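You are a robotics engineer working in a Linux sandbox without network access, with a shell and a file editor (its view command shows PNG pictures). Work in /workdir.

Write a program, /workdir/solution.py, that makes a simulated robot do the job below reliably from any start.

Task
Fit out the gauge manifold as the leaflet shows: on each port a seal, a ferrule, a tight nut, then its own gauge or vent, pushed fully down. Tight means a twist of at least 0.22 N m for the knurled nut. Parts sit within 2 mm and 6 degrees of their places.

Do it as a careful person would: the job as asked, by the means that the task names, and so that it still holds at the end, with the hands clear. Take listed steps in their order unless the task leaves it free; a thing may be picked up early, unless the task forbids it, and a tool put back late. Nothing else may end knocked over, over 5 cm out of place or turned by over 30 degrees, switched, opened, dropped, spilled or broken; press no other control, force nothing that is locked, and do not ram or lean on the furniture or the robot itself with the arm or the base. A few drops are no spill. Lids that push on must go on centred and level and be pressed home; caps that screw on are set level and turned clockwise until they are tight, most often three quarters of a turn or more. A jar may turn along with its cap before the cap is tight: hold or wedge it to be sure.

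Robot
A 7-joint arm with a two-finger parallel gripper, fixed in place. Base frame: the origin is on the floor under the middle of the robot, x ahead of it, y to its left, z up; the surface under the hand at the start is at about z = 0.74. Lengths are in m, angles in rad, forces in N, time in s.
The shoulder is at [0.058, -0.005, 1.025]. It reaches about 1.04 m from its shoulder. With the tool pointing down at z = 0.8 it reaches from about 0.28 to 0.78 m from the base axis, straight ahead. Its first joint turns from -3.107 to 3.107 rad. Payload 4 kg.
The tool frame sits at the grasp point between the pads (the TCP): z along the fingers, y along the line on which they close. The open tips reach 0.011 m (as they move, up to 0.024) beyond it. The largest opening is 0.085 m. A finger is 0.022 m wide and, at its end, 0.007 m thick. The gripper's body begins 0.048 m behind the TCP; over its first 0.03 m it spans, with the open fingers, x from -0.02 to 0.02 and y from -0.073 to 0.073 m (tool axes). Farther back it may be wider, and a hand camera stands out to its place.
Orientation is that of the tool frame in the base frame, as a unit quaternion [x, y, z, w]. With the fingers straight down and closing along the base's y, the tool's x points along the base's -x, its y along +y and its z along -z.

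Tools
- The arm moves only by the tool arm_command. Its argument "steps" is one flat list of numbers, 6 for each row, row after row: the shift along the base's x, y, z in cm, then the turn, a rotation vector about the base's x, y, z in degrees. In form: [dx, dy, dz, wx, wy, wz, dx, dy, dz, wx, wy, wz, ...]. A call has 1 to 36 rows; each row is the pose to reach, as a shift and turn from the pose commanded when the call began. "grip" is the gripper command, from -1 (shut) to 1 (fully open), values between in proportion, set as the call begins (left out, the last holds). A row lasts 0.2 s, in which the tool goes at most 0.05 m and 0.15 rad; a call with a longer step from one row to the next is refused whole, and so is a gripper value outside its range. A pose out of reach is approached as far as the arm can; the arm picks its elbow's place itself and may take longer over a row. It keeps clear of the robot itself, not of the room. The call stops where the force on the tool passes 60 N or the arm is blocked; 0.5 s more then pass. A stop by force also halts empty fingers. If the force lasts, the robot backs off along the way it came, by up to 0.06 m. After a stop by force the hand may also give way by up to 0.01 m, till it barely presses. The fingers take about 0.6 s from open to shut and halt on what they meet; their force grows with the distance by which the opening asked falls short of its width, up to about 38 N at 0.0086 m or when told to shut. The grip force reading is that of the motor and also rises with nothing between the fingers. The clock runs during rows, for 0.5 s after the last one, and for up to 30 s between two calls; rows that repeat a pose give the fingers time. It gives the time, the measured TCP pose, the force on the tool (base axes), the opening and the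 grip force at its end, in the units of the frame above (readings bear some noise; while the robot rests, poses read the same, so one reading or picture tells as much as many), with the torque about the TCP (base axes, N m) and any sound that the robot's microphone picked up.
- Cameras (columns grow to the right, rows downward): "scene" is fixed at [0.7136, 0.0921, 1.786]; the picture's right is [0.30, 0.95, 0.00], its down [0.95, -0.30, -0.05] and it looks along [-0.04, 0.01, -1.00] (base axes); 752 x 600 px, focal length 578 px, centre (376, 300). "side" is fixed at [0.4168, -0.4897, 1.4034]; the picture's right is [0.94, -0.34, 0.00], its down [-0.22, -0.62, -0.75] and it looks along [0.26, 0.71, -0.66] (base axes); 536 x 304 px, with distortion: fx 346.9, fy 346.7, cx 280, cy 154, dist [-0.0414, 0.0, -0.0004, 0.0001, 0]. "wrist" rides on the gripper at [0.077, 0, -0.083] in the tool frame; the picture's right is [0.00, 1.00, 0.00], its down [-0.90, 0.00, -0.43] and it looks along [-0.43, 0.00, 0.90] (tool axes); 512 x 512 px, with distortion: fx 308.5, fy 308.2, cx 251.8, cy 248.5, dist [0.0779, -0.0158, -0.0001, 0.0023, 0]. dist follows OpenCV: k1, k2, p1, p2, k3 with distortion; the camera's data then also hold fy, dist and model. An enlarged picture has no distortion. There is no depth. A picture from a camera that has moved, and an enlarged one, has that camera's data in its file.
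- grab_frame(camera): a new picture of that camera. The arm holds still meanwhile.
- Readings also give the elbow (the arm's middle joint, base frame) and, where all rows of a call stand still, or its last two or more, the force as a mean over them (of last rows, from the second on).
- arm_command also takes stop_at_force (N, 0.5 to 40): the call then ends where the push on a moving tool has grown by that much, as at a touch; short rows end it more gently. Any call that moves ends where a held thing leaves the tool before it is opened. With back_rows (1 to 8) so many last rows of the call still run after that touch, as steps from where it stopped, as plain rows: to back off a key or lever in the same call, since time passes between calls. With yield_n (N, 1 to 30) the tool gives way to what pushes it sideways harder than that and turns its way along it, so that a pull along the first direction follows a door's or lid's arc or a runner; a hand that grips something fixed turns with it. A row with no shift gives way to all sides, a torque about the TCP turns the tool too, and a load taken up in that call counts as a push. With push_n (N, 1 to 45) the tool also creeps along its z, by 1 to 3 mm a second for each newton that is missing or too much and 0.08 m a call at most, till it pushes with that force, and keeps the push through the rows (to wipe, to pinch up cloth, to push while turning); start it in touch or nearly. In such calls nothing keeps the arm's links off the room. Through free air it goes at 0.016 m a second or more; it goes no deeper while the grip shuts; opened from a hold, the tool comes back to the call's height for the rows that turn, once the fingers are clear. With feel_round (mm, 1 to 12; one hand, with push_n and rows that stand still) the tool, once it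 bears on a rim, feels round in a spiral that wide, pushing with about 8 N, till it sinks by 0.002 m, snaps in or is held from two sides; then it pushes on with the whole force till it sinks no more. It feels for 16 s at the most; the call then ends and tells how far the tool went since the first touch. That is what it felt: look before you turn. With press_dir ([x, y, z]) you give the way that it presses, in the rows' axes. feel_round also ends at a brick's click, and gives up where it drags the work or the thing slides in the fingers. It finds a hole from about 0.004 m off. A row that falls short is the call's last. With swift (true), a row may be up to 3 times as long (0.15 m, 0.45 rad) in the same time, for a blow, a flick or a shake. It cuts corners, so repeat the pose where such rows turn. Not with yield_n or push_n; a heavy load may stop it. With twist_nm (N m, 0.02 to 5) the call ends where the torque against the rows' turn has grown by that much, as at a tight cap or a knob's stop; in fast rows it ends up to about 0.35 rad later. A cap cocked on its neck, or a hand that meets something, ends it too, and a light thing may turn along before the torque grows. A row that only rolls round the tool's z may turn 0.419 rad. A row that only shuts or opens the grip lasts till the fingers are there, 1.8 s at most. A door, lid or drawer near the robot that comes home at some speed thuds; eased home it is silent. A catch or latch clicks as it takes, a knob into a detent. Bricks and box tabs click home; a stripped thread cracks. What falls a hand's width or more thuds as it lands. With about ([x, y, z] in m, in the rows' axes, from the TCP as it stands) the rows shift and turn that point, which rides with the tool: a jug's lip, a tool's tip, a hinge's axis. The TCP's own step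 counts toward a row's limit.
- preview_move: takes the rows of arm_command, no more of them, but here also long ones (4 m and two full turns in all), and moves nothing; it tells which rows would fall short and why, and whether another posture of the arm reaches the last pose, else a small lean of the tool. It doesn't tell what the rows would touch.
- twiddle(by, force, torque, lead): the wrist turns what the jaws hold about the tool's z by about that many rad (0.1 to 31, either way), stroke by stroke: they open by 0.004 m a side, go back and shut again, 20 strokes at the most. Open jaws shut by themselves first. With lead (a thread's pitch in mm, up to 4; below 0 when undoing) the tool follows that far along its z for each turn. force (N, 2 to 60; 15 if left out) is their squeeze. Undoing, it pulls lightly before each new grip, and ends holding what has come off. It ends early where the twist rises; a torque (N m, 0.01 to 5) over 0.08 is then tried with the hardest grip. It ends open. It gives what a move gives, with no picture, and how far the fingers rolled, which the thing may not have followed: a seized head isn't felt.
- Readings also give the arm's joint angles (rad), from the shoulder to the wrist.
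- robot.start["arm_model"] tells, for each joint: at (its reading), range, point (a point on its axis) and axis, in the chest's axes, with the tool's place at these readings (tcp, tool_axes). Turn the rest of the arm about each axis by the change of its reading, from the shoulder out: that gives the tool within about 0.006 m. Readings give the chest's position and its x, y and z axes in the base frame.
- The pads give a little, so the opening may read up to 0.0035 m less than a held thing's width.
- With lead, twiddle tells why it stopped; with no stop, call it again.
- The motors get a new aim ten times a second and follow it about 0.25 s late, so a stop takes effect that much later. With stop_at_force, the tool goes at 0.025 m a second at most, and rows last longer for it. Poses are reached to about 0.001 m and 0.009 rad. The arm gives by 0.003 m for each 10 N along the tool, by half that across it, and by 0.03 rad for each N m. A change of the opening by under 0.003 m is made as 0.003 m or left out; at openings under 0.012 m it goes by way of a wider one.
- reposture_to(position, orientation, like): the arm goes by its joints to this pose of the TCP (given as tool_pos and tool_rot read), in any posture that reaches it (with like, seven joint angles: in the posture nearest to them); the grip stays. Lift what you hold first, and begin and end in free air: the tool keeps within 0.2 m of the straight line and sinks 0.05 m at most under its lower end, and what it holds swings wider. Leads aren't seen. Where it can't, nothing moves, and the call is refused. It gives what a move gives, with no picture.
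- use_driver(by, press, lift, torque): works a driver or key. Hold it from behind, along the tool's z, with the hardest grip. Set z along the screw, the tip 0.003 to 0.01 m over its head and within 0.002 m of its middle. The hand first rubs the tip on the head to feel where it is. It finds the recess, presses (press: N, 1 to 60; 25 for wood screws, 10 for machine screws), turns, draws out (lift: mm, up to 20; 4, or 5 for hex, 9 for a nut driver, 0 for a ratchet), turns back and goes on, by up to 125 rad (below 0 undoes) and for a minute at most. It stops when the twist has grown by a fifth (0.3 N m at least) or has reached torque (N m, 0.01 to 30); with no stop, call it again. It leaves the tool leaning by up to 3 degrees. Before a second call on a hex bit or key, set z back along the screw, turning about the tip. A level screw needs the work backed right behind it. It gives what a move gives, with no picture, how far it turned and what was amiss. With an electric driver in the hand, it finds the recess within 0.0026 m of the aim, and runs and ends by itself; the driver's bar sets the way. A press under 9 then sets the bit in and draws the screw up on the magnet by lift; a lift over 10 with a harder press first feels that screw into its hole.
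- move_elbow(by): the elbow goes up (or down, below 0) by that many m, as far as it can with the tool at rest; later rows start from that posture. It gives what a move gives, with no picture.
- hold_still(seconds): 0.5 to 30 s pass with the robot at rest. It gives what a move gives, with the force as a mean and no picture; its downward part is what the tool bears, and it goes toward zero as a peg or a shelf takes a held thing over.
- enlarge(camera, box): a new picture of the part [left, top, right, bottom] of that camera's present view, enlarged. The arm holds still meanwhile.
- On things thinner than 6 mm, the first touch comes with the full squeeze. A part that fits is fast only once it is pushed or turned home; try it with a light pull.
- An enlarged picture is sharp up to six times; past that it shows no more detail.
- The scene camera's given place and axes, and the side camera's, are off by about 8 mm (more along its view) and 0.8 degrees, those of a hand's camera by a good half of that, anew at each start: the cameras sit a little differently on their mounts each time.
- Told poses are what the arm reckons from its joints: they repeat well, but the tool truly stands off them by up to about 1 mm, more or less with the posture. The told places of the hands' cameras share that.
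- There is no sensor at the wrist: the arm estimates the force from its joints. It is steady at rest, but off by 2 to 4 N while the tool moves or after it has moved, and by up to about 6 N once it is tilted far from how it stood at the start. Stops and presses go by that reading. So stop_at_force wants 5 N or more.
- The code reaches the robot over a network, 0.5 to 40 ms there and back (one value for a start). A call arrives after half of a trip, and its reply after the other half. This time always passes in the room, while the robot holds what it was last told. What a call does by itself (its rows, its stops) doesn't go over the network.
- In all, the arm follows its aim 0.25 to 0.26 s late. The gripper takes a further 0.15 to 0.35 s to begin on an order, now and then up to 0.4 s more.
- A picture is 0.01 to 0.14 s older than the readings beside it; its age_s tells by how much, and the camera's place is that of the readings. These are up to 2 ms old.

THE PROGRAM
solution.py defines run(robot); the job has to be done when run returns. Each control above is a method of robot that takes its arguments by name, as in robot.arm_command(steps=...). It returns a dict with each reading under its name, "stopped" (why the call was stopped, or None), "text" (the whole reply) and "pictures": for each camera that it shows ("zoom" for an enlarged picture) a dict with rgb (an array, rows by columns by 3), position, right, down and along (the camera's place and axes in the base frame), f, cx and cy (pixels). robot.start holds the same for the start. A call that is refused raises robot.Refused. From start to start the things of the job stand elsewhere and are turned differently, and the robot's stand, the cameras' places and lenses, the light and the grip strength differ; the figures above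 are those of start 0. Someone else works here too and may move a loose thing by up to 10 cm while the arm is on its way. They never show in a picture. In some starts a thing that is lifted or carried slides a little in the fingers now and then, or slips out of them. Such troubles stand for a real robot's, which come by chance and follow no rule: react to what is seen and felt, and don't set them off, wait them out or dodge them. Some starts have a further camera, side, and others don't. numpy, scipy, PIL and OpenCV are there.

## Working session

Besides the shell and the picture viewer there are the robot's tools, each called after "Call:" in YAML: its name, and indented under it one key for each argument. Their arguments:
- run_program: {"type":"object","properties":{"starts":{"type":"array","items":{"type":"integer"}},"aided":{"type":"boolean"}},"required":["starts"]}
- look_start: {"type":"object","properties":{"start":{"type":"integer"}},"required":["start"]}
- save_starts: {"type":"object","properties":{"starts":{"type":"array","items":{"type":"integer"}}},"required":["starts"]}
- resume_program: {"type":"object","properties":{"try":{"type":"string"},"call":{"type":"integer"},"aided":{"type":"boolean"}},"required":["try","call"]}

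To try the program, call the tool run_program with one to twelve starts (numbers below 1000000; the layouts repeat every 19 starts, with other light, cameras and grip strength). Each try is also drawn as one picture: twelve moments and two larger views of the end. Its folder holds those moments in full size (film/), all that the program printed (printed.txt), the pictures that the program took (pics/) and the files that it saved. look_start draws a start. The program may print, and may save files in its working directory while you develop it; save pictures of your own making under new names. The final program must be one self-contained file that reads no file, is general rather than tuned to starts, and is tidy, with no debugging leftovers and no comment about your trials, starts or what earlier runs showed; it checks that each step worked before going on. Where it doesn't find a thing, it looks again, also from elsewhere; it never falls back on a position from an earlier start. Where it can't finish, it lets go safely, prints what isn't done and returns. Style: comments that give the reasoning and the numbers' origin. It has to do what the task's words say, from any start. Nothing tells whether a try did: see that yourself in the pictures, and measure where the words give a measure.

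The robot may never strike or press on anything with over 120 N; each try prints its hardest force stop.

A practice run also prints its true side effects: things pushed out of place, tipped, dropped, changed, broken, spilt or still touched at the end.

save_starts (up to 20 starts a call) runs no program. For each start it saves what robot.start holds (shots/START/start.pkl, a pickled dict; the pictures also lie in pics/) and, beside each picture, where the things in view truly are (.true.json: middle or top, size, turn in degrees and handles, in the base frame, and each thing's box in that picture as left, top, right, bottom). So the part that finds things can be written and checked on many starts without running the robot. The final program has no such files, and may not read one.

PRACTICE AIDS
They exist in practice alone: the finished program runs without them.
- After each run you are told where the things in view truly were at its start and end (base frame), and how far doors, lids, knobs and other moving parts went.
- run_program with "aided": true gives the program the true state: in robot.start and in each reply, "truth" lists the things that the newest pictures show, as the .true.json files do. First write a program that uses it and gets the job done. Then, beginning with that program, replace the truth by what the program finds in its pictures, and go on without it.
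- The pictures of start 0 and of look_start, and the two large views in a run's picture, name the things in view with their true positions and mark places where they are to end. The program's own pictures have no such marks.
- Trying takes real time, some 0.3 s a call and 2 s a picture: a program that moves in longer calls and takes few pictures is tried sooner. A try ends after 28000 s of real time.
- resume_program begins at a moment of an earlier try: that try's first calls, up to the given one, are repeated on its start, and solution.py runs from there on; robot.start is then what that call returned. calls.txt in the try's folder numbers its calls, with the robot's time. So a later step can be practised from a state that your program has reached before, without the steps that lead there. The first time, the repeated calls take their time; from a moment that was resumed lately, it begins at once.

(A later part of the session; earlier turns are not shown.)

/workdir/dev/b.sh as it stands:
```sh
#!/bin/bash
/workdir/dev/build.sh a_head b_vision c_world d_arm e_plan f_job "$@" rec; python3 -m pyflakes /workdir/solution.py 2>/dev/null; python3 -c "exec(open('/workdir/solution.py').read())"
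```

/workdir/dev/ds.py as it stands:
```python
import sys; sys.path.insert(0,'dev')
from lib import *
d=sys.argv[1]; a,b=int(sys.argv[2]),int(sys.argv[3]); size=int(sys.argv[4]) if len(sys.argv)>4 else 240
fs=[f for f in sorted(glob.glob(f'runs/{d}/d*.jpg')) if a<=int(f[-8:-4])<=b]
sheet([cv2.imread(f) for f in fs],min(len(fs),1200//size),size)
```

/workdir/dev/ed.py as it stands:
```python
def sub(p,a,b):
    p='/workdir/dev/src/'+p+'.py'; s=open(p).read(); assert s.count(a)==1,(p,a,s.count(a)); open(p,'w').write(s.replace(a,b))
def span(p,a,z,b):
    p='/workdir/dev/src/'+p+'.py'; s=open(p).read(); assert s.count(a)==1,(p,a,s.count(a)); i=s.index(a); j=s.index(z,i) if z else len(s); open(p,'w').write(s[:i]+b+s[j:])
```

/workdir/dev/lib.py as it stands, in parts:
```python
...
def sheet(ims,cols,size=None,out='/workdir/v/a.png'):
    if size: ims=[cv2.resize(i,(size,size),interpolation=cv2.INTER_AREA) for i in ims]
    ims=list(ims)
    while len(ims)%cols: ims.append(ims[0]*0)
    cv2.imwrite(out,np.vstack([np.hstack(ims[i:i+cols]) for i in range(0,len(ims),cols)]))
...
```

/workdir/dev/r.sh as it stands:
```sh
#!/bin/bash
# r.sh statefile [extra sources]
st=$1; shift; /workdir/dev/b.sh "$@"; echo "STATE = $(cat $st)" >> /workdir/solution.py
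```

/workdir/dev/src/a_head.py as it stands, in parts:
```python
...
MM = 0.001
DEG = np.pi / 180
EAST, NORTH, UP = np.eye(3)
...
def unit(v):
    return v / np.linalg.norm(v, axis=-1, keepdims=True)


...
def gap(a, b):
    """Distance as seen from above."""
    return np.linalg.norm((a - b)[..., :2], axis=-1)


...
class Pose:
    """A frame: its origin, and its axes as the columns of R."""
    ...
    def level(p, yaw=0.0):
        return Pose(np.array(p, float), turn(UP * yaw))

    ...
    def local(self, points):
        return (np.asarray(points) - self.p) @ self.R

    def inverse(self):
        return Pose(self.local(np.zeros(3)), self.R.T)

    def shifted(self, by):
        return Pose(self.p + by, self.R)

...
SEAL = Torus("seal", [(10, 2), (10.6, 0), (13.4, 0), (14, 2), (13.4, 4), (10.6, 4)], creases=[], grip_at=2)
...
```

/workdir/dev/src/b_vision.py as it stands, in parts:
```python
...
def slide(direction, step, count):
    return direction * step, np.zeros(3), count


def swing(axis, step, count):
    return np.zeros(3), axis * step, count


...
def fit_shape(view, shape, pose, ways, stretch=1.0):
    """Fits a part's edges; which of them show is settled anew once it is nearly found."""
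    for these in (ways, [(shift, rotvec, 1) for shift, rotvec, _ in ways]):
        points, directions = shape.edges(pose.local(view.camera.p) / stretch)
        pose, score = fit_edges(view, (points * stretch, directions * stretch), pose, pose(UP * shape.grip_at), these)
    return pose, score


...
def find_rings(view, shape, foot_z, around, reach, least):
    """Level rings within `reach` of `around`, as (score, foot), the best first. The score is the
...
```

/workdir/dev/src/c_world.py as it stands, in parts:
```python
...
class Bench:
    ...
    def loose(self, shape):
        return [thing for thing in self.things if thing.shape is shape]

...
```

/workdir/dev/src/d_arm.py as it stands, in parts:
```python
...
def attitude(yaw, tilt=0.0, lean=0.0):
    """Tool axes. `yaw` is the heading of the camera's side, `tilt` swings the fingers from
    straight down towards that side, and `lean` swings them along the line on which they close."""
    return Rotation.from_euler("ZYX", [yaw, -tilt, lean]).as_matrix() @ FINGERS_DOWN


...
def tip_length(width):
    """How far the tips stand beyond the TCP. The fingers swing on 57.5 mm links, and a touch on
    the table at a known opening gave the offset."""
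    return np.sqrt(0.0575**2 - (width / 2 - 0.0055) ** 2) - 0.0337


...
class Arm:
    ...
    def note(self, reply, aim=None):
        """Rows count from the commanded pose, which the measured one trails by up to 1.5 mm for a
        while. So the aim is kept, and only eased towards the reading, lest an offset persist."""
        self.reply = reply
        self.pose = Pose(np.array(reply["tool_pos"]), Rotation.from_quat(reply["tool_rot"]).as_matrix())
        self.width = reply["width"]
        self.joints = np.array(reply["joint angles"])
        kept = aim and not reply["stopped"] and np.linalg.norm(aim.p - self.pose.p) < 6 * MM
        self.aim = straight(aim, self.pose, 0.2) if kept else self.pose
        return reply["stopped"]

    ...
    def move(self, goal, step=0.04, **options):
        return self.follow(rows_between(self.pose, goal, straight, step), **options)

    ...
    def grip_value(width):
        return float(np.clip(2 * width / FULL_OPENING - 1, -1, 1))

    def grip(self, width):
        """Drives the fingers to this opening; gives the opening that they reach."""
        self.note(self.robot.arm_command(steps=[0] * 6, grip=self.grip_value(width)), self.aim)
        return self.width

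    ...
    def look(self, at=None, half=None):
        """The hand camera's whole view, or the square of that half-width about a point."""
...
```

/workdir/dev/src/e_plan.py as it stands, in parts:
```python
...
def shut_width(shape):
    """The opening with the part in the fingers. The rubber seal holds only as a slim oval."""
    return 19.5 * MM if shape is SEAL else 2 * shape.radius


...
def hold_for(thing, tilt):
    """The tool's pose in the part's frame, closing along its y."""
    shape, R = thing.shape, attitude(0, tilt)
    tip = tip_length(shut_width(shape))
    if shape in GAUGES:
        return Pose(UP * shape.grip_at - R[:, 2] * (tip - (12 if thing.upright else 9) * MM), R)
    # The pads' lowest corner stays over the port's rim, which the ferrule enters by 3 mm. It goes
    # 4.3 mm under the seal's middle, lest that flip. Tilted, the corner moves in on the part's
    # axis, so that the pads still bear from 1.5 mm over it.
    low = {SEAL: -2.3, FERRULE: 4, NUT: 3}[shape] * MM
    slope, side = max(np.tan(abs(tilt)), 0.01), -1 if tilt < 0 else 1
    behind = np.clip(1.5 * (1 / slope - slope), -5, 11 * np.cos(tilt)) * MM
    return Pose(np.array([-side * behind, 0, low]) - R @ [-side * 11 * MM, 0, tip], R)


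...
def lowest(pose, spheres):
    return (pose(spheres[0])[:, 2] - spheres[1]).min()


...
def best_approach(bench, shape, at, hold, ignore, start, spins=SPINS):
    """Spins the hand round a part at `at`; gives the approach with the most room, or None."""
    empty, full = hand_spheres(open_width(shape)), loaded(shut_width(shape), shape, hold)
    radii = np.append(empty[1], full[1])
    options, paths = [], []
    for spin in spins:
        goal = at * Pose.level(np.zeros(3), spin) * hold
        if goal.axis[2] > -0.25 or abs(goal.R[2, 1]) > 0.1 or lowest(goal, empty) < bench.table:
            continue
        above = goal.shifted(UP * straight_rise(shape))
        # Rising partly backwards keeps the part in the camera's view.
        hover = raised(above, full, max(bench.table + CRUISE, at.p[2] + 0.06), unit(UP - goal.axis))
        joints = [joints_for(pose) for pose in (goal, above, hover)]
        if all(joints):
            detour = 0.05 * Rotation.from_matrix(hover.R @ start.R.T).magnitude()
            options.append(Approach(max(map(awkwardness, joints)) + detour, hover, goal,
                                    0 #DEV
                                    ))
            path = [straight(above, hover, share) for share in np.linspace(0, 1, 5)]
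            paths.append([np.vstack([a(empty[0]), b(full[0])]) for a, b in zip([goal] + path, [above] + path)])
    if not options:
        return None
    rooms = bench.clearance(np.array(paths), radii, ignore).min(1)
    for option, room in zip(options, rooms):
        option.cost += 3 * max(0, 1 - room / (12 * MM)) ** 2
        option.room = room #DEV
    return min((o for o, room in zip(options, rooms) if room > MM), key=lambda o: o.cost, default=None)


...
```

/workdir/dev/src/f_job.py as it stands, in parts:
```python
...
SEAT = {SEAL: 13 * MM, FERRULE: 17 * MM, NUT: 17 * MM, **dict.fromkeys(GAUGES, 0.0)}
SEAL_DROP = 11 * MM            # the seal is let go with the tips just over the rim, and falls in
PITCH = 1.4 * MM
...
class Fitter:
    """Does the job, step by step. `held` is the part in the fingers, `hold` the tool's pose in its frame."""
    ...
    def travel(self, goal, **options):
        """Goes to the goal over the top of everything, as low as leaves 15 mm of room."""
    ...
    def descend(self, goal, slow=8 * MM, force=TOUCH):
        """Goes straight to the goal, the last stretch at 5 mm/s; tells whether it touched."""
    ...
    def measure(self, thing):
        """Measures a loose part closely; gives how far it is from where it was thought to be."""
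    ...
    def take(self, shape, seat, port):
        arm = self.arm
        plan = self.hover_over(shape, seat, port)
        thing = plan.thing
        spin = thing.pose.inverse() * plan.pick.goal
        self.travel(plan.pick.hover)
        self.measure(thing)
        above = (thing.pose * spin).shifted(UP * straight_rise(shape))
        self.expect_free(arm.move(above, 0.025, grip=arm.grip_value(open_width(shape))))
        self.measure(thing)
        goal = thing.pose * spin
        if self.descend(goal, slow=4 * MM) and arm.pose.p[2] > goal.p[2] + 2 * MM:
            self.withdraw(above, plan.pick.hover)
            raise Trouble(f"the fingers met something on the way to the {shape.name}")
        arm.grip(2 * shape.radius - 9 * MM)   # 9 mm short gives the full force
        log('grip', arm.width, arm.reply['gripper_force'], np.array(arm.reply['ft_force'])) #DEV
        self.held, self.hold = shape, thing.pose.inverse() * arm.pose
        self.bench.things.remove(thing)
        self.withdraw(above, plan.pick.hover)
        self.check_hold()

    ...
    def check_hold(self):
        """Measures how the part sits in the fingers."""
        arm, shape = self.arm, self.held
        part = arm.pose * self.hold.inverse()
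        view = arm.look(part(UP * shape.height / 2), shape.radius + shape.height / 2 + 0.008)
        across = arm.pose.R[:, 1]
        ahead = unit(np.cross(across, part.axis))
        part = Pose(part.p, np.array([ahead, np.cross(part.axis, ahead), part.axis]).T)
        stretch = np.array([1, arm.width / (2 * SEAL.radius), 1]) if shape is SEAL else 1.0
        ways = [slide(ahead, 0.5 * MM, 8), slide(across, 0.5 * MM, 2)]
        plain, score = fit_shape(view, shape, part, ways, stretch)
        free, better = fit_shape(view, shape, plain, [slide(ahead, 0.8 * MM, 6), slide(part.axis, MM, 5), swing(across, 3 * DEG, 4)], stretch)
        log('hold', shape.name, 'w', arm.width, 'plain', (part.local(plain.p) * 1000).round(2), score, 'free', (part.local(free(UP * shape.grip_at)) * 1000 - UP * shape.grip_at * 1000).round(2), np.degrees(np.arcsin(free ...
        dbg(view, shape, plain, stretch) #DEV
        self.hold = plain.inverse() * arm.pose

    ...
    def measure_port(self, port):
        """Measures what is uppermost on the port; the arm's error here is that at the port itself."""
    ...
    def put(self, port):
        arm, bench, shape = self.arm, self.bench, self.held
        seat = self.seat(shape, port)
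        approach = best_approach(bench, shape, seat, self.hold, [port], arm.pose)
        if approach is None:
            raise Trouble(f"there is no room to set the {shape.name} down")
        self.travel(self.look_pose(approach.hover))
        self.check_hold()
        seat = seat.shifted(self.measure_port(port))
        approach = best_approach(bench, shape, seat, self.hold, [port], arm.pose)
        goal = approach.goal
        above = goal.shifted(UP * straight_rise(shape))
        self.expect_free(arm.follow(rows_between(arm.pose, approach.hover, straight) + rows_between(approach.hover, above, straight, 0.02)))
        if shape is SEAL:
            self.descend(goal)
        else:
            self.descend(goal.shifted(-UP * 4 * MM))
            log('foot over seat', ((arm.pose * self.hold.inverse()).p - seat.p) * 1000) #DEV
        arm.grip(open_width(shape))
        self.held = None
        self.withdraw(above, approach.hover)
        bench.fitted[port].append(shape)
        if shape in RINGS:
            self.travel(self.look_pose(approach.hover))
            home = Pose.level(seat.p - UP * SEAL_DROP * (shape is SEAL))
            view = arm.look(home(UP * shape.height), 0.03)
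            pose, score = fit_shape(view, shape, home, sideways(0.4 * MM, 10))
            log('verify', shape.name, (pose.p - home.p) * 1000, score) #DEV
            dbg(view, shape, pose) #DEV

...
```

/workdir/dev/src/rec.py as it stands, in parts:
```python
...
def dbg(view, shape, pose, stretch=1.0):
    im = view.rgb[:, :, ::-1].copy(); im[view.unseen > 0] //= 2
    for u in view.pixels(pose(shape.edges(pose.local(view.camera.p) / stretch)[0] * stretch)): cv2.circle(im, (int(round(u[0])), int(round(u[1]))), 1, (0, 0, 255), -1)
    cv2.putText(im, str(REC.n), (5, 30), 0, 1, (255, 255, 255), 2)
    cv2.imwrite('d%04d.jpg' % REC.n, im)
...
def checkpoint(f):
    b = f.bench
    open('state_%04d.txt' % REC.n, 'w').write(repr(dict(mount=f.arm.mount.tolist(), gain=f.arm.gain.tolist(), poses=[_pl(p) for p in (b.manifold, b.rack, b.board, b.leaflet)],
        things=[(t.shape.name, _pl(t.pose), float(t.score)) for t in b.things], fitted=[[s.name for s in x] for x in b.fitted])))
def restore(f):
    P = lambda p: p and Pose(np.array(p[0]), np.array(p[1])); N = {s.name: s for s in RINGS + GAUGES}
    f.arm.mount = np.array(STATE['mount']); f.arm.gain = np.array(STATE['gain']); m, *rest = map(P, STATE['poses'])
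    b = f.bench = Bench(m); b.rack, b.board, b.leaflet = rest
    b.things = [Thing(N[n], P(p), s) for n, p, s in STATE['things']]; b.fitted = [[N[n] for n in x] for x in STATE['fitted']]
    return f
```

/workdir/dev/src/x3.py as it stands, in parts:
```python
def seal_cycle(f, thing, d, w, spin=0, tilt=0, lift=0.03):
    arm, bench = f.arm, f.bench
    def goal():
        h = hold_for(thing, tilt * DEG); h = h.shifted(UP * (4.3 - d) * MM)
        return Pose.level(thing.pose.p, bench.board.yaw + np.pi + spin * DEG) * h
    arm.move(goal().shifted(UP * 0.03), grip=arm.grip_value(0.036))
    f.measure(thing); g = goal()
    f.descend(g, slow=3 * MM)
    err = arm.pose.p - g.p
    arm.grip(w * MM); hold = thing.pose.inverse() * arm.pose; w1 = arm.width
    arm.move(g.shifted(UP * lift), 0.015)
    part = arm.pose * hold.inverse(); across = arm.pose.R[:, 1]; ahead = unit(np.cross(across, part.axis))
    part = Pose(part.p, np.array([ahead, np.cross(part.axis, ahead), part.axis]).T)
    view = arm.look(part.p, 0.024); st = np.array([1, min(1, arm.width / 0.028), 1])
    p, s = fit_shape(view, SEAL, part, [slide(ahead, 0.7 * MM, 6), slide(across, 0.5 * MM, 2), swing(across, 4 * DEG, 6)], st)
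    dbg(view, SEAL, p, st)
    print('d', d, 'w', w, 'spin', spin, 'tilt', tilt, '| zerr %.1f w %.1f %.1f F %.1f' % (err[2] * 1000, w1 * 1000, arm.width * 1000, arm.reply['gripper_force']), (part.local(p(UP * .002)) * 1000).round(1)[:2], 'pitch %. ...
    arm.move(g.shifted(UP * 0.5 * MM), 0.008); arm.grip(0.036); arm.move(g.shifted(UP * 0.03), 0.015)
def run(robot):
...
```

Call:
resume_program:
  try: "runs/018_start0"
  call: 26

```text
start 0: the program ran to its end; ended at 277 s after 189 calls; force stops 0; side effects: none; picture: runs/019_start0/film.png
truly, at the start (base frame, m): rubber seal middle [0.741, -0.128, 0.757], turned -98.0 degrees; brass ferrule middle [0.728, 0.135, 0.745], turned 113.0 degrees; thermal gauge middle [0.585, 0.206, 0.794], turned 79.0 degrees; rubber seal middle [0.749, -0.069, 0.757], turned -98.0 degrees; brass ferrule middle [0.511, 0.061, 0.745], turned -15.0 degrees; thermocouple gauge middle [0.634, 0.291, 0.793], turned 178.0 degrees; rubber seal middle [0.682, -0.12, 0.757], turned -98.0 degrees; brass ferrule middle [0.571, 0.437, 0.745], turned 134.0 degrees; cold cathode gauge middle [0.795, 0.562, 0.795], turned -150.0 degrees; rubber seal middle [0.69, -0.061, 0.757], turned -98.0 degrees; brass ferrule middle [0.554, 0.274, 0.745], turned 85.0 degrees; vent fitting middle [0.812, 0.394, 0.786], turned 4.0 degrees; knurled nut middle [0.581, 0.083, 0.749], turned 25.0 degrees; knurled nut middle [0.777, 0.028, 0.749], turned -146.0 degrees; knurled nut middle [0.786, 0.149, 0.749], turned -101.0 degrees; knurled nut middle [0.575, -0.137, 0.749], turned -13.0 degrees
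truly, at the end (base frame, m): rubber seal middle [0.745, -0.13, 0.757], turned -97.0 degrees; brass ferrule middle [0.728, 0.135, 0.745], turned 113.0 degrees; thermal gauge middle [0.585, 0.206, 0.794], turned 79.0 degrees; rubber seal middle [0.75, -0.068, 0.757], turned -98.0 degrees; brass ferrule middle [0.511, 0.061, 0.745], turned -15.0 degrees; thermocouple gauge middle [0.634, 0.291, 0.793], turned 178.0 degrees; rubber seal middle [0.684, -0.123, 0.757], turned -99.0 degrees; brass ferrule middle [0.571, 0.437, 0.745], turned 134.0 degrees; cold cathode gauge middle [0.795, 0.562, 0.795], turned -150.0 degrees; rubber seal middle [0.691, -0.06, 0.757], turned -98.0 degrees; brass ferrule middle [0.554, 0.274, 0.745], turned 85.0 degrees; vent fitting middle [0.812, 0.394, 0.786], turned 4.0 degrees; knurled nut middle [0.581, 0.083, 0.749], turned 25.0 degrees; knurled nut middle [0.777, 0.028, 0.749], turned -146.0 degrees; knurled nut middle [0.786, 0.149, 0.749], turned -101.0 degrees; knurled nut middle [0.575, -0.137, 0.749], turned -13.0 degrees
d 6 w 19 spin 0 tilt 0 | zerr 0.1 w 17.6 17.6 F 3.0 [ 0.2 -0.7] pitch 1 score 5.1 8
d 6 w 21 spin 0 tilt 0 | zerr -0.4 w 22.1 21.1 F 0.1 [-0.4  0.3] pitch 18 score 0.4 17
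d 6 w 22 spin 0 tilt 0 | zerr -0.8 w 22.7 22.4 F 0.1 [-3.4  0.4] pitch 31 score 0.4 26
d 6 w 23 spin 0 tilt 0 | zerr -0.9 w 23.7 23.7 F 0.0 [-2.   1.7] pitch 20 score 0.4 35
d 6 w 24 spin 0 tilt 0 | zerr -0.8 w 24.8 24.3 F 0.0 [3. 0.] pitch 6 score 0.3 44
d 8 w 21 spin 0 tilt 0 | zerr 0.9 w 21.1 21.1 F 1.1 [ 0.1 -0.3] pitch 1 score 5.1 53
d 4.3 w 23 spin 0 tilt 0 | zerr -0.9 w 23.7 22.7 F 0.1 [ 2.5 -0.8] pitch 17 score 0.5 64
d 4.3 w 22 spin 0 tilt 0 | zerr -1.6 w 22.7 22.1 F 0.1 [0.4 1.1] pitch 21 score 0.4 73
d 4.3 w 21 spin 0 tilt 0 | zerr -0.9 w 21.6 21.6 F 1.0 [-0.1  0.5] pitch 1 score 5.0 82
d 4.3 w 20 spin 0 tilt 0 | zerr 0.2 w 18.4 18.4 F 2.2 [ 0.4 -0.5] pitch 1 score 5.4 91
d 4.3 w 19 spin 0 tilt 0 | zerr 0.0 w 19.5 20.0 F 1.7 [-0.3  0.4] pitch 1 score 4.7 100
d 3 w 24 spin 0 tilt 0 | zerr -0.1 w 24.0 23.7 F 0.0 [3.6 0.4] pitch -22 score 0.6 111
d 3 w 23 spin 0 tilt 0 | zerr -0.4 w 23.7 22.7 F 0.0 [3.6 0.1] pitch -19 score 0.7 120
d 3 w 22 spin 0 tilt 0 | zerr -0.6 w 22.1 22.1 F 0.0 [-1.2  0.7] pitch 20 score 0.4 129
d 3 w 21 spin 0 tilt 0 | zerr -0.4 w 21.1 21.1 F 1.2 [-0.1  0.3] pitch 1 score 6.4 138
d 2 w 25 spin 0 tilt 0 | zerr 0.5 w 25.6 25.3 F 0.1 [ 2.9 -0.1] pitch -8 score 0.5 149
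d 2 w 24 spin 0 tilt 0 | zerr -0.5 w 24.8 24.3 F 0.1 [4.2 0.4] pitch -17 score 0.7 158
d 2 w 23 spin 0 tilt 0 | zerr 0.0 w 23.7 23.2 F 0.1 [4.4 0.5] pitch -17 score 0.8 167
d 2 w 22 spin 0 tilt 0 | zerr -0.8 w 22.7 22.7 F 0.7 [-1.6  0.2] pitch 2 score 5.8 176
d 2 w 21 spin 0 tilt 0 | zerr -0.7 w 20.8 20.8 F 0.2 [3.7 0.1] pitch -16 score 0.7 185
calls 188 wall 283
```

```bash
cd /workdir; cat > dev/src/x4.py <<'E'
def run(robot):
    f = restore(Fitter(robot)); arm, bench = f.arm, f.bench
    S = sorted(bench.loose(SEAL), key=lambda t: gap(t.middle, 0))
    for thing, spot in zip(S, [(0.49, -0.04), (0.62, -0.02), (0.49, -0.11)]):
        G = lambda: (Pose.level(thing.pose.p, bench.board.yaw + np.pi) * hold_for(thing, 0)).shifted(-UP * 1.7 * MM)
        f.travel(G().shifted(UP * 0.06), grip=arm.grip_value(0.036)); f.measure(thing); f.descend(G(), slow=3 * MM); arm.grip(0.019)
        g = Pose(np.array([*spot, bench.table + 0.0245]), attitude(0))
        f.travel(g.shifted(UP * 0.03)); arm.move(g, 0.01); arm.grip(0.04); arm.move(g.shifted(UP * 0.05))
        thing.pose = Pose.level([*spot, bench.table]); f.measure(thing)
    arm.grip(0.04); checkpoint(f)
E
dev/r.sh runs/018_start0/state_0027.txt x4
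```

```text
(no output)
```

Call:
resume_program:
  try: "runs/018_start0"
  call: 26

```text
start 0: the program ran to its end; ended at 93 s after 29 calls; force stops 0; side effects: none; picture: runs/020_start0/film.png
truly, at the start (base frame, m): rubber seal middle [0.741, -0.128, 0.757], turned -98.0 degrees; brass ferrule middle [0.728, 0.135, 0.745], turned 113.0 degrees; thermal gauge middle [0.585, 0.206, 0.794], turned 79.0 degrees; rubber seal middle [0.749, -0.069, 0.757], turned -98.0 degrees; brass ferrule middle [0.511, 0.061, 0.745], turned -15.0 degrees; thermocouple gauge middle [0.634, 0.291, 0.793], turned 178.0 degrees; rubber seal middle [0.682, -0.12, 0.757], turned -98.0 degrees; brass ferrule middle [0.571, 0.437, 0.745], turned 134.0 degrees; cold cathode gauge middle [0.795, 0.562, 0.795], turned -150.0 degrees; rubber seal middle [0.69, -0.061, 0.757], turned -98.0 degrees; brass ferrule middle [0.554, 0.274, 0.745], turned 85.0 degrees; vent fitting middle [0.812, 0.394, 0.786], turned 4.0 degrees; knurled nut middle [0.581, 0.083, 0.749], turned 25.0 degrees; knurled nut middle [0.777, 0.028, 0.749], turned -146.0 degrees; knurled nut middle [0.786, 0.149, 0.749], turned -101.0 degrees; knurled nut middle [0.575, -0.137, 0.749], turned -13.0 degrees
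truly, at the end (base frame, m): rubber seal middle [0.491, -0.111, 0.742], turned -90.0 degrees; brass ferrule middle [0.728, 0.135, 0.745], turned 113.0 degrees; thermal gauge middle [0.585, 0.206, 0.794], turned 79.0 degrees; rubber seal middle [0.749, -0.069, 0.757], turned -98.0 degrees; brass ferrule middle [0.511, 0.061, 0.745], turned -15.0 degrees; thermocouple gauge middle [0.634, 0.291, 0.793], turned 178.0 degrees; rubber seal middle [0.621, -0.021, 0.742], turned -90.0 degrees; brass ferrule middle [0.571, 0.437, 0.745], turned 134.0 degrees; cold cathode gauge middle [0.795, 0.562, 0.795], turned -150.0 degrees; rubber seal middle [0.491, -0.04, 0.742], turned -90.0 degrees; brass ferrule middle [0.554, 0.274, 0.745], turned 85.0 degrees; vent fitting middle [0.812, 0.394, 0.786], turned 4.0 degrees; knurled nut middle [0.581, 0.083, 0.749], turned 25.0 degrees; knurled nut middle [0.777, 0.028, 0.749], turned -146.0 degrees; knurled nut middle [0.786, 0.149, 0.749], turned -101.0 degrees; knurled nut middle [0.575, -0.137, 0.749], turned -13.0 degrees
calls 28 wall 55
```

```bash
cd /workdir; tail -3 runs/020_start0/calls.txt | cut -c1-150; ls runs/020_start0/state*; cat > dev/src/x5.py <<'E'
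def flat_cycle(f, thing, mode, w, tilt, dz):
    arm, bench = f.arm, f.bench
    def goal():
        R = attitude(0, tilt * DEG); t = max(np.tan(tilt * DEG), 0.01)
        behind = 11 * MM if tilt == 0 else (1 / t - t) * MM
        tip = tip_length(0.021 if mode == 'o' else 0.004)
        return Pose.level(thing.pose.p) * Pose(np.array([-behind, 0 if mode == 'o' else 0.012, dz * MM]) - R @ [-11 * MM, 0, tip], R)
    opening = 0.036 if mode == 'o' else 0.014
    arm.move(goal().shifted(UP * 0.04), grip=arm.grip_value(0.036))
    view = arm.look(thing.pose.p, 0.04); found = find_rings(view, SEAL, bench.table, thing.pose.p, 0.03, 0.5)
    if not found: print('lost'); return
    thing.pose = Pose.level(found[0][1]); f.measure(thing); g = goal()
    arm.move(g.shifted(UP * 0.02), grip=arm.grip_value(opening))
    f.descend(g, slow=3 * MM, force=12)
    err = arm.pose.p - g.p; F0 = arm.reply['ft_force'][2]
    arm.grip(w * MM); hold = thing.pose.inverse() * arm.pose; w1 = arm.width; F1 = arm.reply['ft_force'][2]; G1 = arm.reply['gripper_force']
    arm.move(g.shifted(UP * 0.03), 0.012)
    part = arm.pose * hold.inverse(); across = arm.pose.R[:, 1]; ahead = unit(np.cross(across, part.axis))
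    part = Pose(part.p, np.array([ahead, np.cross(part.axis, ahead), part.axis]).T)
    view = arm.look(part.p, 0.028); st = np.array([1, min(1, arm.width / 0.028) if mode == 'o' else 1, 1])
    p, s = fit_shape(view, SEAL, part, [slide(ahead, 0.7 * MM, 6), slide(across, 0.5 * MM, 3), swing(across, 4 * DEG, 6)], st)
    dbg(view, SEAL, p, st)
    print(mode, 'w', w, 'tilt', tilt, 'dz', dz, '| zerr %.1f Fz %.0f %.0f w %.1f %.1f F %.1f %.1f' % (err[2] * 1000, F0, F1, w1 * 1000, arm.width * 1000, G1, arm.reply['gripper_force']), (part.local(p(UP * .002)) * 1000).round(1)[:2], 'pitch %.0f score %.1f' % (np.degrees(np.arcsin(p.axis @ ahead)), s), REC.n)
    arm.move(g.shifted(UP * 1.5 * MM), 0.008); arm.grip(opening); arm.move(g.shifted(UP * 0.03), 0.015)
def run(robot):
    f = restore(Fitter(robot)); arm, bench = f.arm, f.bench
    S = [t for t in bench.loose(SEAL) if t.pose.p[2] < 0.745]
    for thing, combos in zip(S, COMBOS):
        f.travel((Pose.level(thing.pose.p) * hold_for(thing, 0)).shifted(UP * 0.06))
        for c in combos: flat_cycle(f, thing, *c)
COMBOS = [[('o', 21, 0, -1), ('o', 19, 0, -1), ('o', 22, 0, -1), ('o', 14, 0, -1)], [('w', 0, 45, 0.3), ('w', 0, 45, -0.5), ('w', 0, 30, 0), ('w', 0, 20, 0)], [('o', 21, 45, -1), ('o', 19, 20, -1), ('o', 0, 0, -1)]]
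E
dev/r.sh runs/020_start0/state_*.txt x5
```

```text
53 92.3 s arm_command
54 92.3 s enlarge
55 93.1 s arm_command
runs/020_start0/state_0028.txt
```

Call:
resume_program:
  try: "runs/020_start0"
  call: 55

```text
start 0: the program ran to its end; ended at 238 s after 125 calls; force stops 0; side effects: none; picture: runs/021_start0/film.png
truly, at the start (base frame, m): rubber seal middle [0.741, -0.128, 0.757], turned -98.0 degrees; brass ferrule middle [0.728, 0.135, 0.745], turned 113.0 degrees; thermal gauge middle [0.585, 0.206, 0.794], turned 79.0 degrees; rubber seal middle [0.749, -0.069, 0.757], turned -98.0 degrees; brass ferrule middle [0.511, 0.061, 0.745], turned -15.0 degrees; thermocouple gauge middle [0.634, 0.291, 0.793], turned 178.0 degrees; rubber seal middle [0.682, -0.12, 0.757], turned -98.0 degrees; brass ferrule middle [0.571, 0.437, 0.745], turned 134.0 degrees; cold cathode gauge middle [0.795, 0.562, 0.795], turned -150.0 degrees; rubber seal middle [0.69, -0.061, 0.757], turned -98.0 degrees; brass ferrule middle [0.554, 0.274, 0.745], turned 85.0 degrees; vent fitting middle [0.812, 0.394, 0.786], turned 4.0 degrees; knurled nut middle [0.581, 0.083, 0.749], turned 25.0 degrees; knurled nut middle [0.777, 0.028, 0.749], turned -146.0 degrees; knurled nut middle [0.786, 0.149, 0.749], turned -101.0 degrees; knurled nut middle [0.575, -0.137, 0.749], turned -13.0 degrees
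truly, at the end (base frame, m): rubber seal middle [0.49, -0.109, 0.742], turned -87.0 degrees; brass ferrule middle [0.728, 0.135, 0.745], turned 113.0 degrees; thermal gauge middle [0.585, 0.206, 0.794], turned 79.0 degrees; rubber seal middle [0.749, -0.069, 0.757], turned -98.0 degrees; brass ferrule middle [0.511, 0.061, 0.745], turned -15.0 degrees; thermocouple gauge middle [0.634, 0.291, 0.793], turned 178.0 degrees; rubber seal middle [0.612, -0.02, 0.742], turned -140.0 degrees; brass ferrule middle [0.571, 0.437, 0.745], turned 134.0 degrees; cold cathode gauge middle [0.795, 0.562, 0.795], turned -150.0 degrees; rubber seal middle [0.496, -0.041, 0.742], turned -92.0 degrees; brass ferrule middle [0.554, 0.274, 0.745], turned 85.0 degrees; vent fitting middle [0.812, 0.394, 0.786], turned 4.0 degrees; knurled nut middle [0.581, 0.083, 0.749], turned 25.0 degrees; knurled nut middle [0.777, 0.028, 0.749], turned -146.0 degrees; knurled nut middle [0.786, 0.149, 0.749], turned -101.0 degrees; knurled nut middle [0.575, -0.137, 0.749], turned -13.0 degrees
o w 21 tilt 0 dz -1 | zerr 0.2 Fz 0 2 w 21.1 20.8 F 0.7 0.1 [3.9 0.1] pitch -9 score 0.5 9
o w 19 tilt 0 dz -1 | zerr -0.2 Fz -0 2 w 19.5 19.5 F 1.5 1.2 [ 0.7 -0.5] pitch 1 score 5.7 20
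o w 22 tilt 0 dz -1 | zerr -0.1 Fz -0 2 w 22.7 22.4 F 1.0 0.1 [1.9 0.7] pitch 6 score 0.4 31
o w 14 tilt 0 dz -1 | zerr -0.0 Fz -1 4 w 15.7 15.7 F 5.2 5.6 [0.6 0.1] pitch 0 score 5.2 42
w w 0 tilt 45 dz 0.3 | zerr 0.1 Fz 2 1 w 2.4 2.4 F 31.7 32.0 [ 2.  -0.1] pitch 5 score 0.4 54
w w 0 tilt 45 dz -0.5 | zerr 0.2 Fz 1 1 w 2.4 2.4 F 32.1 32.3 [ 1.4 -0.5] pitch -11 score 0.3 65
w w 0 tilt 30 dz 0 | zerr -0.1 Fz 0 0 w 2.4 2.4 F 32.0 32.0 [-4.3  1. ] pitch 23 score 0.4 76
w w 0 tilt 20 dz 0 | zerr 0.2 Fz 1 2 w 0.0 0.0 F 27.7 30.9 [-4.  -2.1] pitch 9 score 1.4 87
o w 21 tilt 45 dz -1 | zerr 3.2 Fz -1 0 w 21.6 21.1 F 0.8 1.0 [-1.4 -0.7] pitch -12 score 3.5 99
o w 19 tilt 20 dz -1 | zerr 0.8 Fz -0 3 w 19.5 19.2 F 1.9 0.0 [-4.1  1. ] pitch 21 score 1.2 110
o w 0 tilt 0 dz -1 | zerr 0.2 Fz 1 4 w 12.8 12.8 F 38.2 38.1 [ 0.1 -0.3] pitch 0 score 4.8 121
calls 124 wall 130
```

```bash
cd /workdir; python3 - <<'E'
import sys; sys.path.insert(0,'dev')
from lib import *
d=sorted(glob.glob('runs/*'))[-1]
ns=[int(l.split()[-1]) for l in open(d+'/printed.txt') if 'pitch' in l]
sheet([cv2.imread(f'{d}/d{n:04d}.jpg') for n in ns],4,250)
E
```

```text
(no output)
```

View /workdir/v/a.png

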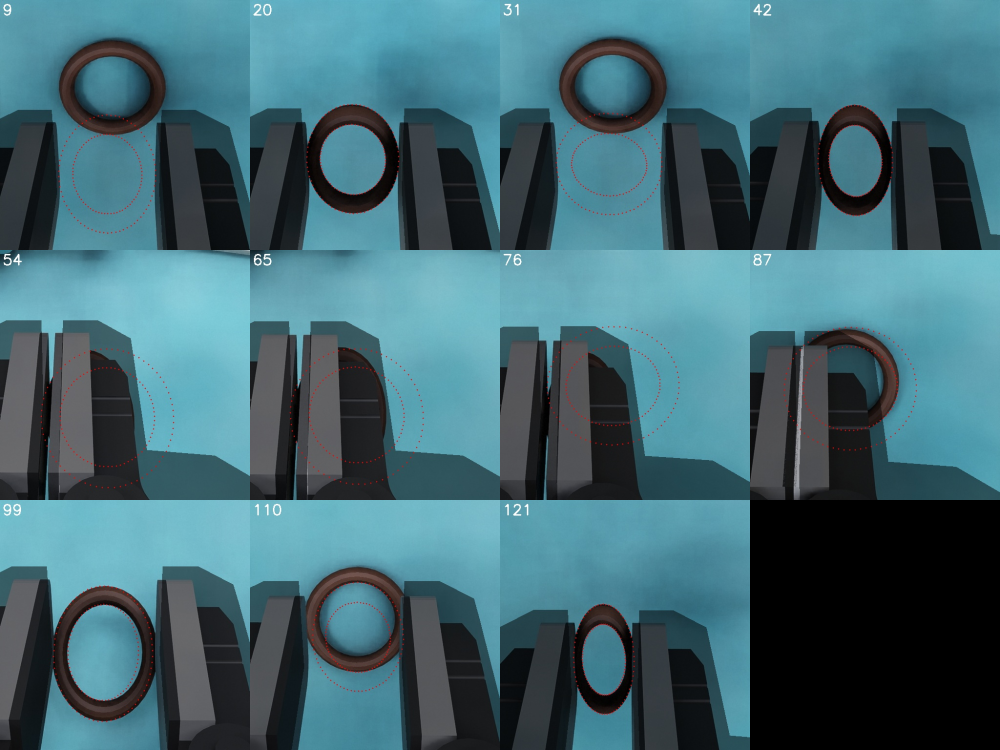

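```bash
cd /workdir; python3 - <<'E'
import sys; sys.path.insert(0,'/workdir/dev')
from ed import *
sub('e_plan','return 19.5 * MM if','return 12.8 * MM if')
sub('e_plan','SEAL: -2.3,','SEAL: -0.8,')
sub('f_job','SEAL_DROP = 11 * MM ','SEAL_DROP = 8 * MM  ')
sub('f_job','arm.grip(2 * shape.radius - 9 * MM)','arm.grip(shut_width(shape) - 9 * MM)')
sub('f_job','np.array([1, arm.width / (2 * SEAL.radius), 1]) if','np.array([1, shut_width(SEAL) / (2 * SEAL.radius), 1]) if')
sub('f_job','''        seat = seat.shifted(self.measure_port(port))
''','''        seat = seat.shifted(self.measure_port(port))
        seat = seat.shifted(globals().get('OFFSET', np.zeros(3)) @ arm.pose.R.T) #DEV
''')
E
cat > dev/src/x6.py <<'E'
def run(robot):
    global OFFSET
    f = restore(Fitter(robot)); arm, bench = f.arm, f.bench
    for d in ([0.05,0,0],[0,0,-0.03],[-0.05,0.03,0.03]):
        g = arm.pose.shifted(np.array(d)); arm.move(g); e=[(arm.pose.p-g.p)*1000]
        for k in range(2): e.append((np.array(robot.hold_still(seconds=1)['tool_pos'])-g.p)*1000)
        print(np.round(e,1).tolist())
    for port, off in enumerate(OFFS):
        OFFSET = np.array([*off, 0]) * MM
        f.take(SEAL, f.seat(SEAL, port), port); f.put(port)
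    checkpoint(f)
OFFS = [(0, 0), (1, 0), (-1, 0), (0, 1)]
E
sed -i 's/ridge top/ridge top/' dev/src/e_plan.py; sed -i 's/-183, -21/-183, -21/' dev/src/c_world.py
python3 - <<'E'
import sys; sys.path.insert(0,'/workdir/dev')
from ed import *
sub('e_plan','lowest(goal, empty) < bench.table:','lowest(goal, empty) < bench.table - MM:')
E
grep -n "seal" runs/018_start0/log.txt | tail -1 | cut -c1-900; dev/r.sh runs/018_start0/state_0027.txt x6
```

```text
17:[27] things nut(0.574 -0.137 1.50) nut(0.776 0.027 1.50) nut(0.580 0.082 1.50) ferrule(0.510 0.062 1.27) seal(0.739 -0.128 1.38) seal(0.680 -0.119 1.36) seal(0.688 -0.060 1.34) seal(0.748 -0.068 1.33) vent fi(0.812 0.394 0.92) cold ca(0.795 0.562 0.87) thermoc(0.633 0.292 0.64) thermal(0.582 0.205 0.68) nut(0.784 0.149 1.50) ferrule(0.570 0.436 1.37) ferrule(0.553 0.274 1.33) ferrule(0.725 0.135 0.85)
```

Call:
resume_program:
  try: "runs/018_start0"
  call: 26

```text
start 0: the program crashed; ended at 124 s after 67 calls; force stops 0; side effects: none; picture: runs/022_start0/film.png
truly, at the start (base frame, m): rubber seal middle [0.741, -0.128, 0.757], turned -98.0 degrees; brass ferrule middle [0.728, 0.135, 0.745], turned 113.0 degrees; thermal gauge middle [0.585, 0.206, 0.794], turned 79.0 degrees; rubber seal middle [0.749, -0.069, 0.757], turned -98.0 degrees; brass ferrule middle [0.511, 0.061, 0.745], turned -15.0 degrees; thermocouple gauge middle [0.634, 0.291, 0.793], turned 178.0 degrees; rubber seal middle [0.682, -0.12, 0.757], turned -98.0 degrees; brass ferrule middle [0.571, 0.437, 0.745], turned 134.0 degrees; cold cathode gauge middle [0.795, 0.562, 0.795], turned -150.0 degrees; rubber seal middle [0.69, -0.061, 0.757], turned -98.0 degrees; brass ferrule middle [0.554, 0.274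, 0.745], turned 85.0 degrees; vent fitting middle [0.812, 0.394, 0.786], turned 4.0 degrees; knurled nut middle [0.581, 0.083, 0.749], turned 25.0 degrees; knurled nut middle [0.777, 0.028, 0.749], turned -146.0 degrees; knurled nut middle [0.786, 0.149, 0.749], turned -101.0 degrees; knurled nut middle [0.575, -0.137, 0.749], turned -13.0 degrees
truly, at the end (base frame, m): rubber seal middle [0.685, 0.2, 0.811], turned -92.0 degrees; brass ferrule middle [0.728, 0.135, 0.745], turned 113.0 degrees; thermal gauge middle [0.585, 0.206, 0.794], turned 79.0 degrees; rubber seal middle [0.685, 0.039, 0.811], turned -100.0 degrees; brass ferrule middle [0.511, 0.061, 0.745], turned -15.0 degrees; thermocouple gauge middle [0.634, 0.291, 0.793], turned 178.0 degrees; rubber seal middle [0.685, 0.119, 0.811], turned -88.0 degrees; brass ferrule middle [0.571, 0.437, 0.745], turned 134.0 degrees; cold cathode gauge middle [0.795, 0.562, 0.795], turned -150.0 degrees; rubber seal middle [0.69, -0.061, 0.757], turned -98.0 degrees; brass ferrule middle [0.554, 0.274, 0.745], turned 85.0 degrees; vent fitting middle [0.812, 0.394, 0.786], turned 4.0 degrees; knurled nut middle [0.581, 0.083, 0.749], turned 25.0 degrees; knurled nut middle [0.777, 0.028, 0.749], turned -146.0 degrees; knurled nut middle [0.786, 0.149, 0.749], turned -101.0 degrees; knurled nut middle [0.575, -0.137, 0.749], turned -13.0 degrees
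[[0.5, -0.3, -0.4], [0.4, -0.3, -0.3], [0.4, -0.3, -0.3]]
[[-0.4, -0.2, -0.9], [-0.1, 0.1, -0.3], [-0.1, 0.1, -0.3]]
[[-0.2, 0.1, -0.3], [0.0, 0.0, -0.2], [0.0, 0.0, -0.2]]
Traceback (most recent call last):
  File "solution.py", line 1388, in run
    _run(REC)
    ~~~~^^^^^
  File "solution.py", line 1352, in run
    f.take(SEAL, f.seat(SEAL, port), port); f.put(port)
    ~~~~~~^^^^^^^^^^^^^^^^^^^^^^^^^^^^^^^^
  File "solution.py", line 1191, in take
    plan = self.hover_over(shape, seat, port)
  File "solution.py", line 1170, in hover_over
    raise Trouble(f"there is no room to take the {shape.name}")
<run_path>.Trouble: there is no room to take the seal
```

```bash
cd /workdir; d=$(ls runs | tail -1); grep -e hold -e descend -e verify -e grip runs/$d/log.txt | cut -c1-150; python3 dev/ds.py $d 0 200 200
```

```text
[16] descend [0.4224 0.4186 0.0608] [ 0.   0.  -0.3] 
[17] grip 0.0131 28.4 [0.  0.6 0.5]
[19] hold seal w 0.0131 plain [ 0.02 -0.44  0.  ] 4.286 free [-0.63 -0.44  0.88] 1.5 4.604
[21] hold seal w 0.0131 plain [ 0.11 -0.25  0.  ] 3.949 free [-0.42 -0.25  0.63] 1.406 4.366
[24] descend [ 0.0088 -0.0444 -0.1973] [-0.6  2.  -2. ] 
[28] verify seal [-0.0375 -0.2375  0.    ] 3.225
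[35] descend [0.1724 0.1374 0.1608] [-0.1 -0.9  0. ] 
[36] grip 0.0131 30 [0.4 0.7 0.9]
[38] hold seal w 0.0131 plain [ 0.03 -0.03 -0.  ] 4.617 free [-0.57 -0.03  0.78] 1.5 5.158
[40] hold seal w 0.0131 plain [ 0.05 -0.23 -0.  ] 4.473 free [-0.55 -0.23  0.78] 1.5 4.96
[43] descend [ 0.1095 -0.2663 -0.1031] [-0.2  0.5 -0.5] 
[47] verify seal [-1.2125 -0.7375  0.    ] 3.365
[54] descend [ 0.0474 -0.4626 -0.1392] [-0.5  0.8  1.1] 
[55] grip 0.0131 30.7 [ 0.4 -0.3  3. ]
[57] hold seal w 0.0131 plain [-0.23 -0.27 -0.  ] 5.049 free [-0.93 -0.27  0.87] 1.406 5.399
[59] hold seal w 0.0131 plain [ 0.05 -0.05 -0.  ] 3.718 free [-0.68 -0.05  0.97] 1.5 3.954
[62] descend [ 0.1424 -0.1761 -0.4026] [ 0.6 -0.2  0.8] 
[66] verify seal [ 1.0875 -0.6125  0.    ] 3.373
```

View /workdir/v/a.png

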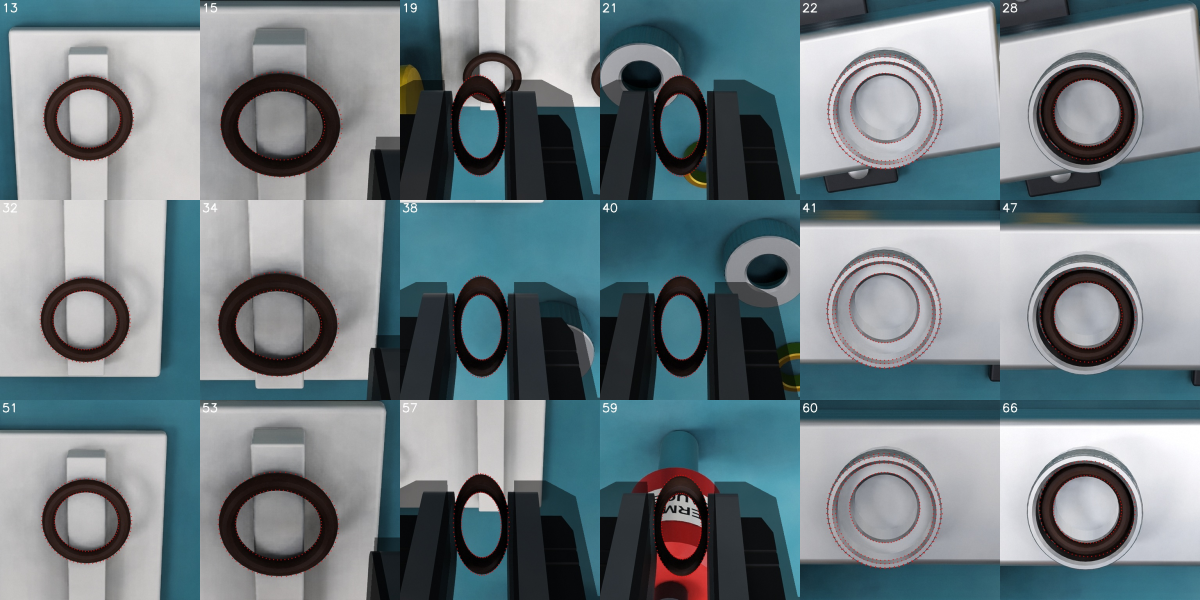

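```bash
cd /workdir; python3 - <<'E'
s=open('/workdir/dev/src/x3.py').read()
s=s.replace("h.shifted(UP * (4.3 - d) * MM)","h.shifted(UP * (2.8 - d) * MM)").replace("st = np.array([1, min(1, arm.width / 0.028), 1])","st = np.array([1, 0.47, 1])")
s=s.replace("f.descend(g, slow=3 * MM)","f.descend(g, slow=3 * MM); robot_hold(arm)").replace("zip(S, COMBOS)","zip(S[1:], COMBOS)")
s=s[:s.index('COMBOS = ')]+'''def robot_hold(arm): arm.note(arm.robot.hold_still(seconds=0.5), arm.aim)
COMBOS = [[(2, 4), (1.5, 4), (1, 4), (0.5, 4), (0, 4), (2.5, 4, 90), (2, 4, 90), (2.5, 4, 60), (2.5, 4, 30), (2, 4, 45)], [(2.5, 4, 0, 10), (2.5, 4, 0, 20), (2.5, 4, 0, 30), (2.5, 4, 0, 45), (2.5, 4, 0, 58)]]
'''
open('/workdir/dev/src/x3.py','w').write(s)
E
dev/r.sh runs/018_start0/state_0027.txt x3
```

```text
(no output)
```

Call:
resume_program:
  try: "runs/018_start0"
  call: 26

```text
start 0: the program ran to its end; ended at 242 s after 155 calls; force stops 0; side effects: none; picture: runs/023_start0/film.png
truly, at the start (base frame, m): rubber seal middle [0.741, -0.128, 0.757], turned -98.0 degrees; brass ferrule middle [0.728, 0.135, 0.745], turned 113.0 degrees; thermal gauge middle [0.585, 0.206, 0.794], turned 79.0 degrees; rubber seal middle [0.749, -0.069, 0.757], turned -98.0 degrees; brass ferrule middle [0.511, 0.061, 0.745], turned -15.0 degrees; thermocouple gauge middle [0.634, 0.291, 0.793], turned 178.0 degrees; rubber seal middle [0.682, -0.12, 0.757], turned -98.0 degrees; brass ferrule middle [0.571, 0.437, 0.745], turned 134.0 degrees; cold cathode gauge middle [0.795, 0.562, 0.795], turned -150.0 degrees; rubber seal middle [0.69, -0.061, 0.757], turned -98.0 degrees; brass ferrule middle [0.554, 0.274, 0.745], turned 85.0 degrees; vent fitting middle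 [0.812, 0.394, 0.786], turned 4.0 degrees; knurled nut middle [0.581, 0.083, 0.749], turned 25.0 degrees; knurled nut middle [0.777, 0.028, 0.749], turned -146.0 degrees; knurled nut middle [0.786, 0.149, 0.749], turned -101.0 degrees; knurled nut middle [0.575, -0.137, 0.749], turned -13.0 degrees
truly, at the end (base frame, m): rubber seal middle [0.752, -0.115, 0.748], turned -124.0 degrees; brass ferrule middle [0.728, 0.135, 0.745], turned 113.0 degrees; thermal gauge middle [0.585, 0.206, 0.794], turned 79.0 degrees; rubber seal middle [0.754, -0.075, 0.757], turned -96.0 degrees; brass ferrule middle [0.511, 0.061, 0.745], turned -15.0 degrees; thermocouple gauge middle [0.634, 0.291, 0.793], turned 178.0 degrees; rubber seal middle [0.704, -0.11, 0.748], turned 86.0 degrees; brass ferrule middle [0.571, 0.437, 0.745], turned 134.0 degrees; cold cathode gauge middle [0.795, 0.562, 0.795], turned -150.0 degrees; rubber seal middle [0.695, -0.068, 0.757], turned -96.0 degrees; brass ferrule middle [0.554, 0.274, 0.745], turned 85.0 degrees; vent fitting middle [0.812, 0.394, 0.786], turned 4.0 degrees; knurled nut middle [0.581, 0.083, 0.749], turned 25.0 degrees; knurled nut middle [0.777, 0.028, 0.749], turned -146.0 degrees; knurled nut middle [0.786, 0.149, 0.749], turned -101.0 degrees; knurled nut middle [0.575, -0.137, 0.749], turned -13.0 degrees
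d 2 w 4 spin 0 tilt 0 | zerr -0.0 w 13.1 13.1 F 33.4 [0.  0.3] pitch 1 score 5.2 9
d 1.5 w 4 spin 0 tilt 0 | zerr 0.5 w 3.5 3.5 F 0.1 [5.  0.2] pitch 11 score 0.5 19
d 1 w 4 spin 0 tilt 0 | zerr -0.0 w 3.2 3.2 F 0.0 [ 3.8 -0.5] pitch -28 score 0.4 29
d 0.5 w 4 spin 0 tilt 0 | zerr -0.3 w 4.8 4.5 F 0.0 [-0.6  1.4] pitch 7 score 0.7 39
d 0 w 4 spin 0 tilt 0 | zerr -0.2 w 3.2 3.2 F 0.0 [1.1 2.1] pitch -43 score 0.6 49
d 2.5 w 4 spin 90 tilt 0 | zerr 0.5 w 4.8 4.8 F 0.2 [ 3.9 -0.5] pitch -12 score 0.6 59
d 2 w 4 spin 90 tilt 0 | zerr -0.0 w 3.2 3.2 F 0.0 [ 3.5 -0.7] pitch -22 score 0.6 69
d 2.5 w 4 spin 60 tilt 0 | zerr 0.3 w 4.8 4.8 F 0.0 [-2.2 -0.1] pitch 8 score 0.2 79
d 2.5 w 4 spin 30 tilt 0 | zerr 0.1 w 3.2 3.2 F 0.2 [ 2.8 -0.4] pitch -26 score 0.5 89
d 2 w 4 spin 45 tilt 0 | zerr 0.5 w 4.8 4.8 F 0.1 [ 3.  -1.2] pitch 9 score 0.8 99
d 2.5 w 4 spin 0 tilt 10 | zerr 0.0 w 2.9 3.5 F 0.0 [ 4.6 -0.1] pitch 21 score 0.4 111
d 2.5 w 4 spin 0 tilt 20 | zerr -0.3 w 2.4 0.3 F 0.1 [0. 0.] pitch 0 score 0.0 121
d 2.5 w 4 spin 0 tilt 30 | zerr 0.2 w 2.9 2.9 F 2.9 [-4.4  2.5] pitch -18 score 0.5 131
d 2.5 w 4 spin 0 tilt 45 | zerr 0.3 w 4.0 4.0 F 0.0 [-0.7 -0.9] pitch -3 score 0.4 141
d 2.5 w 4 spin 0 tilt 58 | zerr 0.3 w 4.0 4.0 F 0.0 [ 1.6 -1.1] pitch -17 score 0.9 151
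calls 154 wall 194
```

```bash
cd /workdir; python3 - <<'E'
s=open('/workdir/dev/src/x3.py').read()
s=s[:s.index('COMBOS = ')]+'''COMBOS = [[(3, 4, 90), (3, 4, -90), (3, 4, 70), (3, 4, 50), (3, 4, -60), (3, 4, 35), (3, 4, 20)], [(4.5, 4, 0, 10), (4.5, 4, 0, 20), (4.5, 4, 0, 30), (4.5, 4, 0, 45), (4.5, 4, 0, 58)], [(3, 4, 0), (4, 4, 0), (3, 4, 8)]]
'''
s=s.replace("f.descend(g, slow=3 * MM);","f.descend(g, slow=3 * MM, force=12);").replace("arm.move(g.shifted(UP * 0.5 * MM), 0.008)","arm.move(g.shifted(UP * 1.2 * MM), 0.008)")
open('/workdir/dev/src/x3.py','w').write(s)
E
dev/r.sh runs/018_start0/state_0027.txt x3
```

```text
(no output)
```

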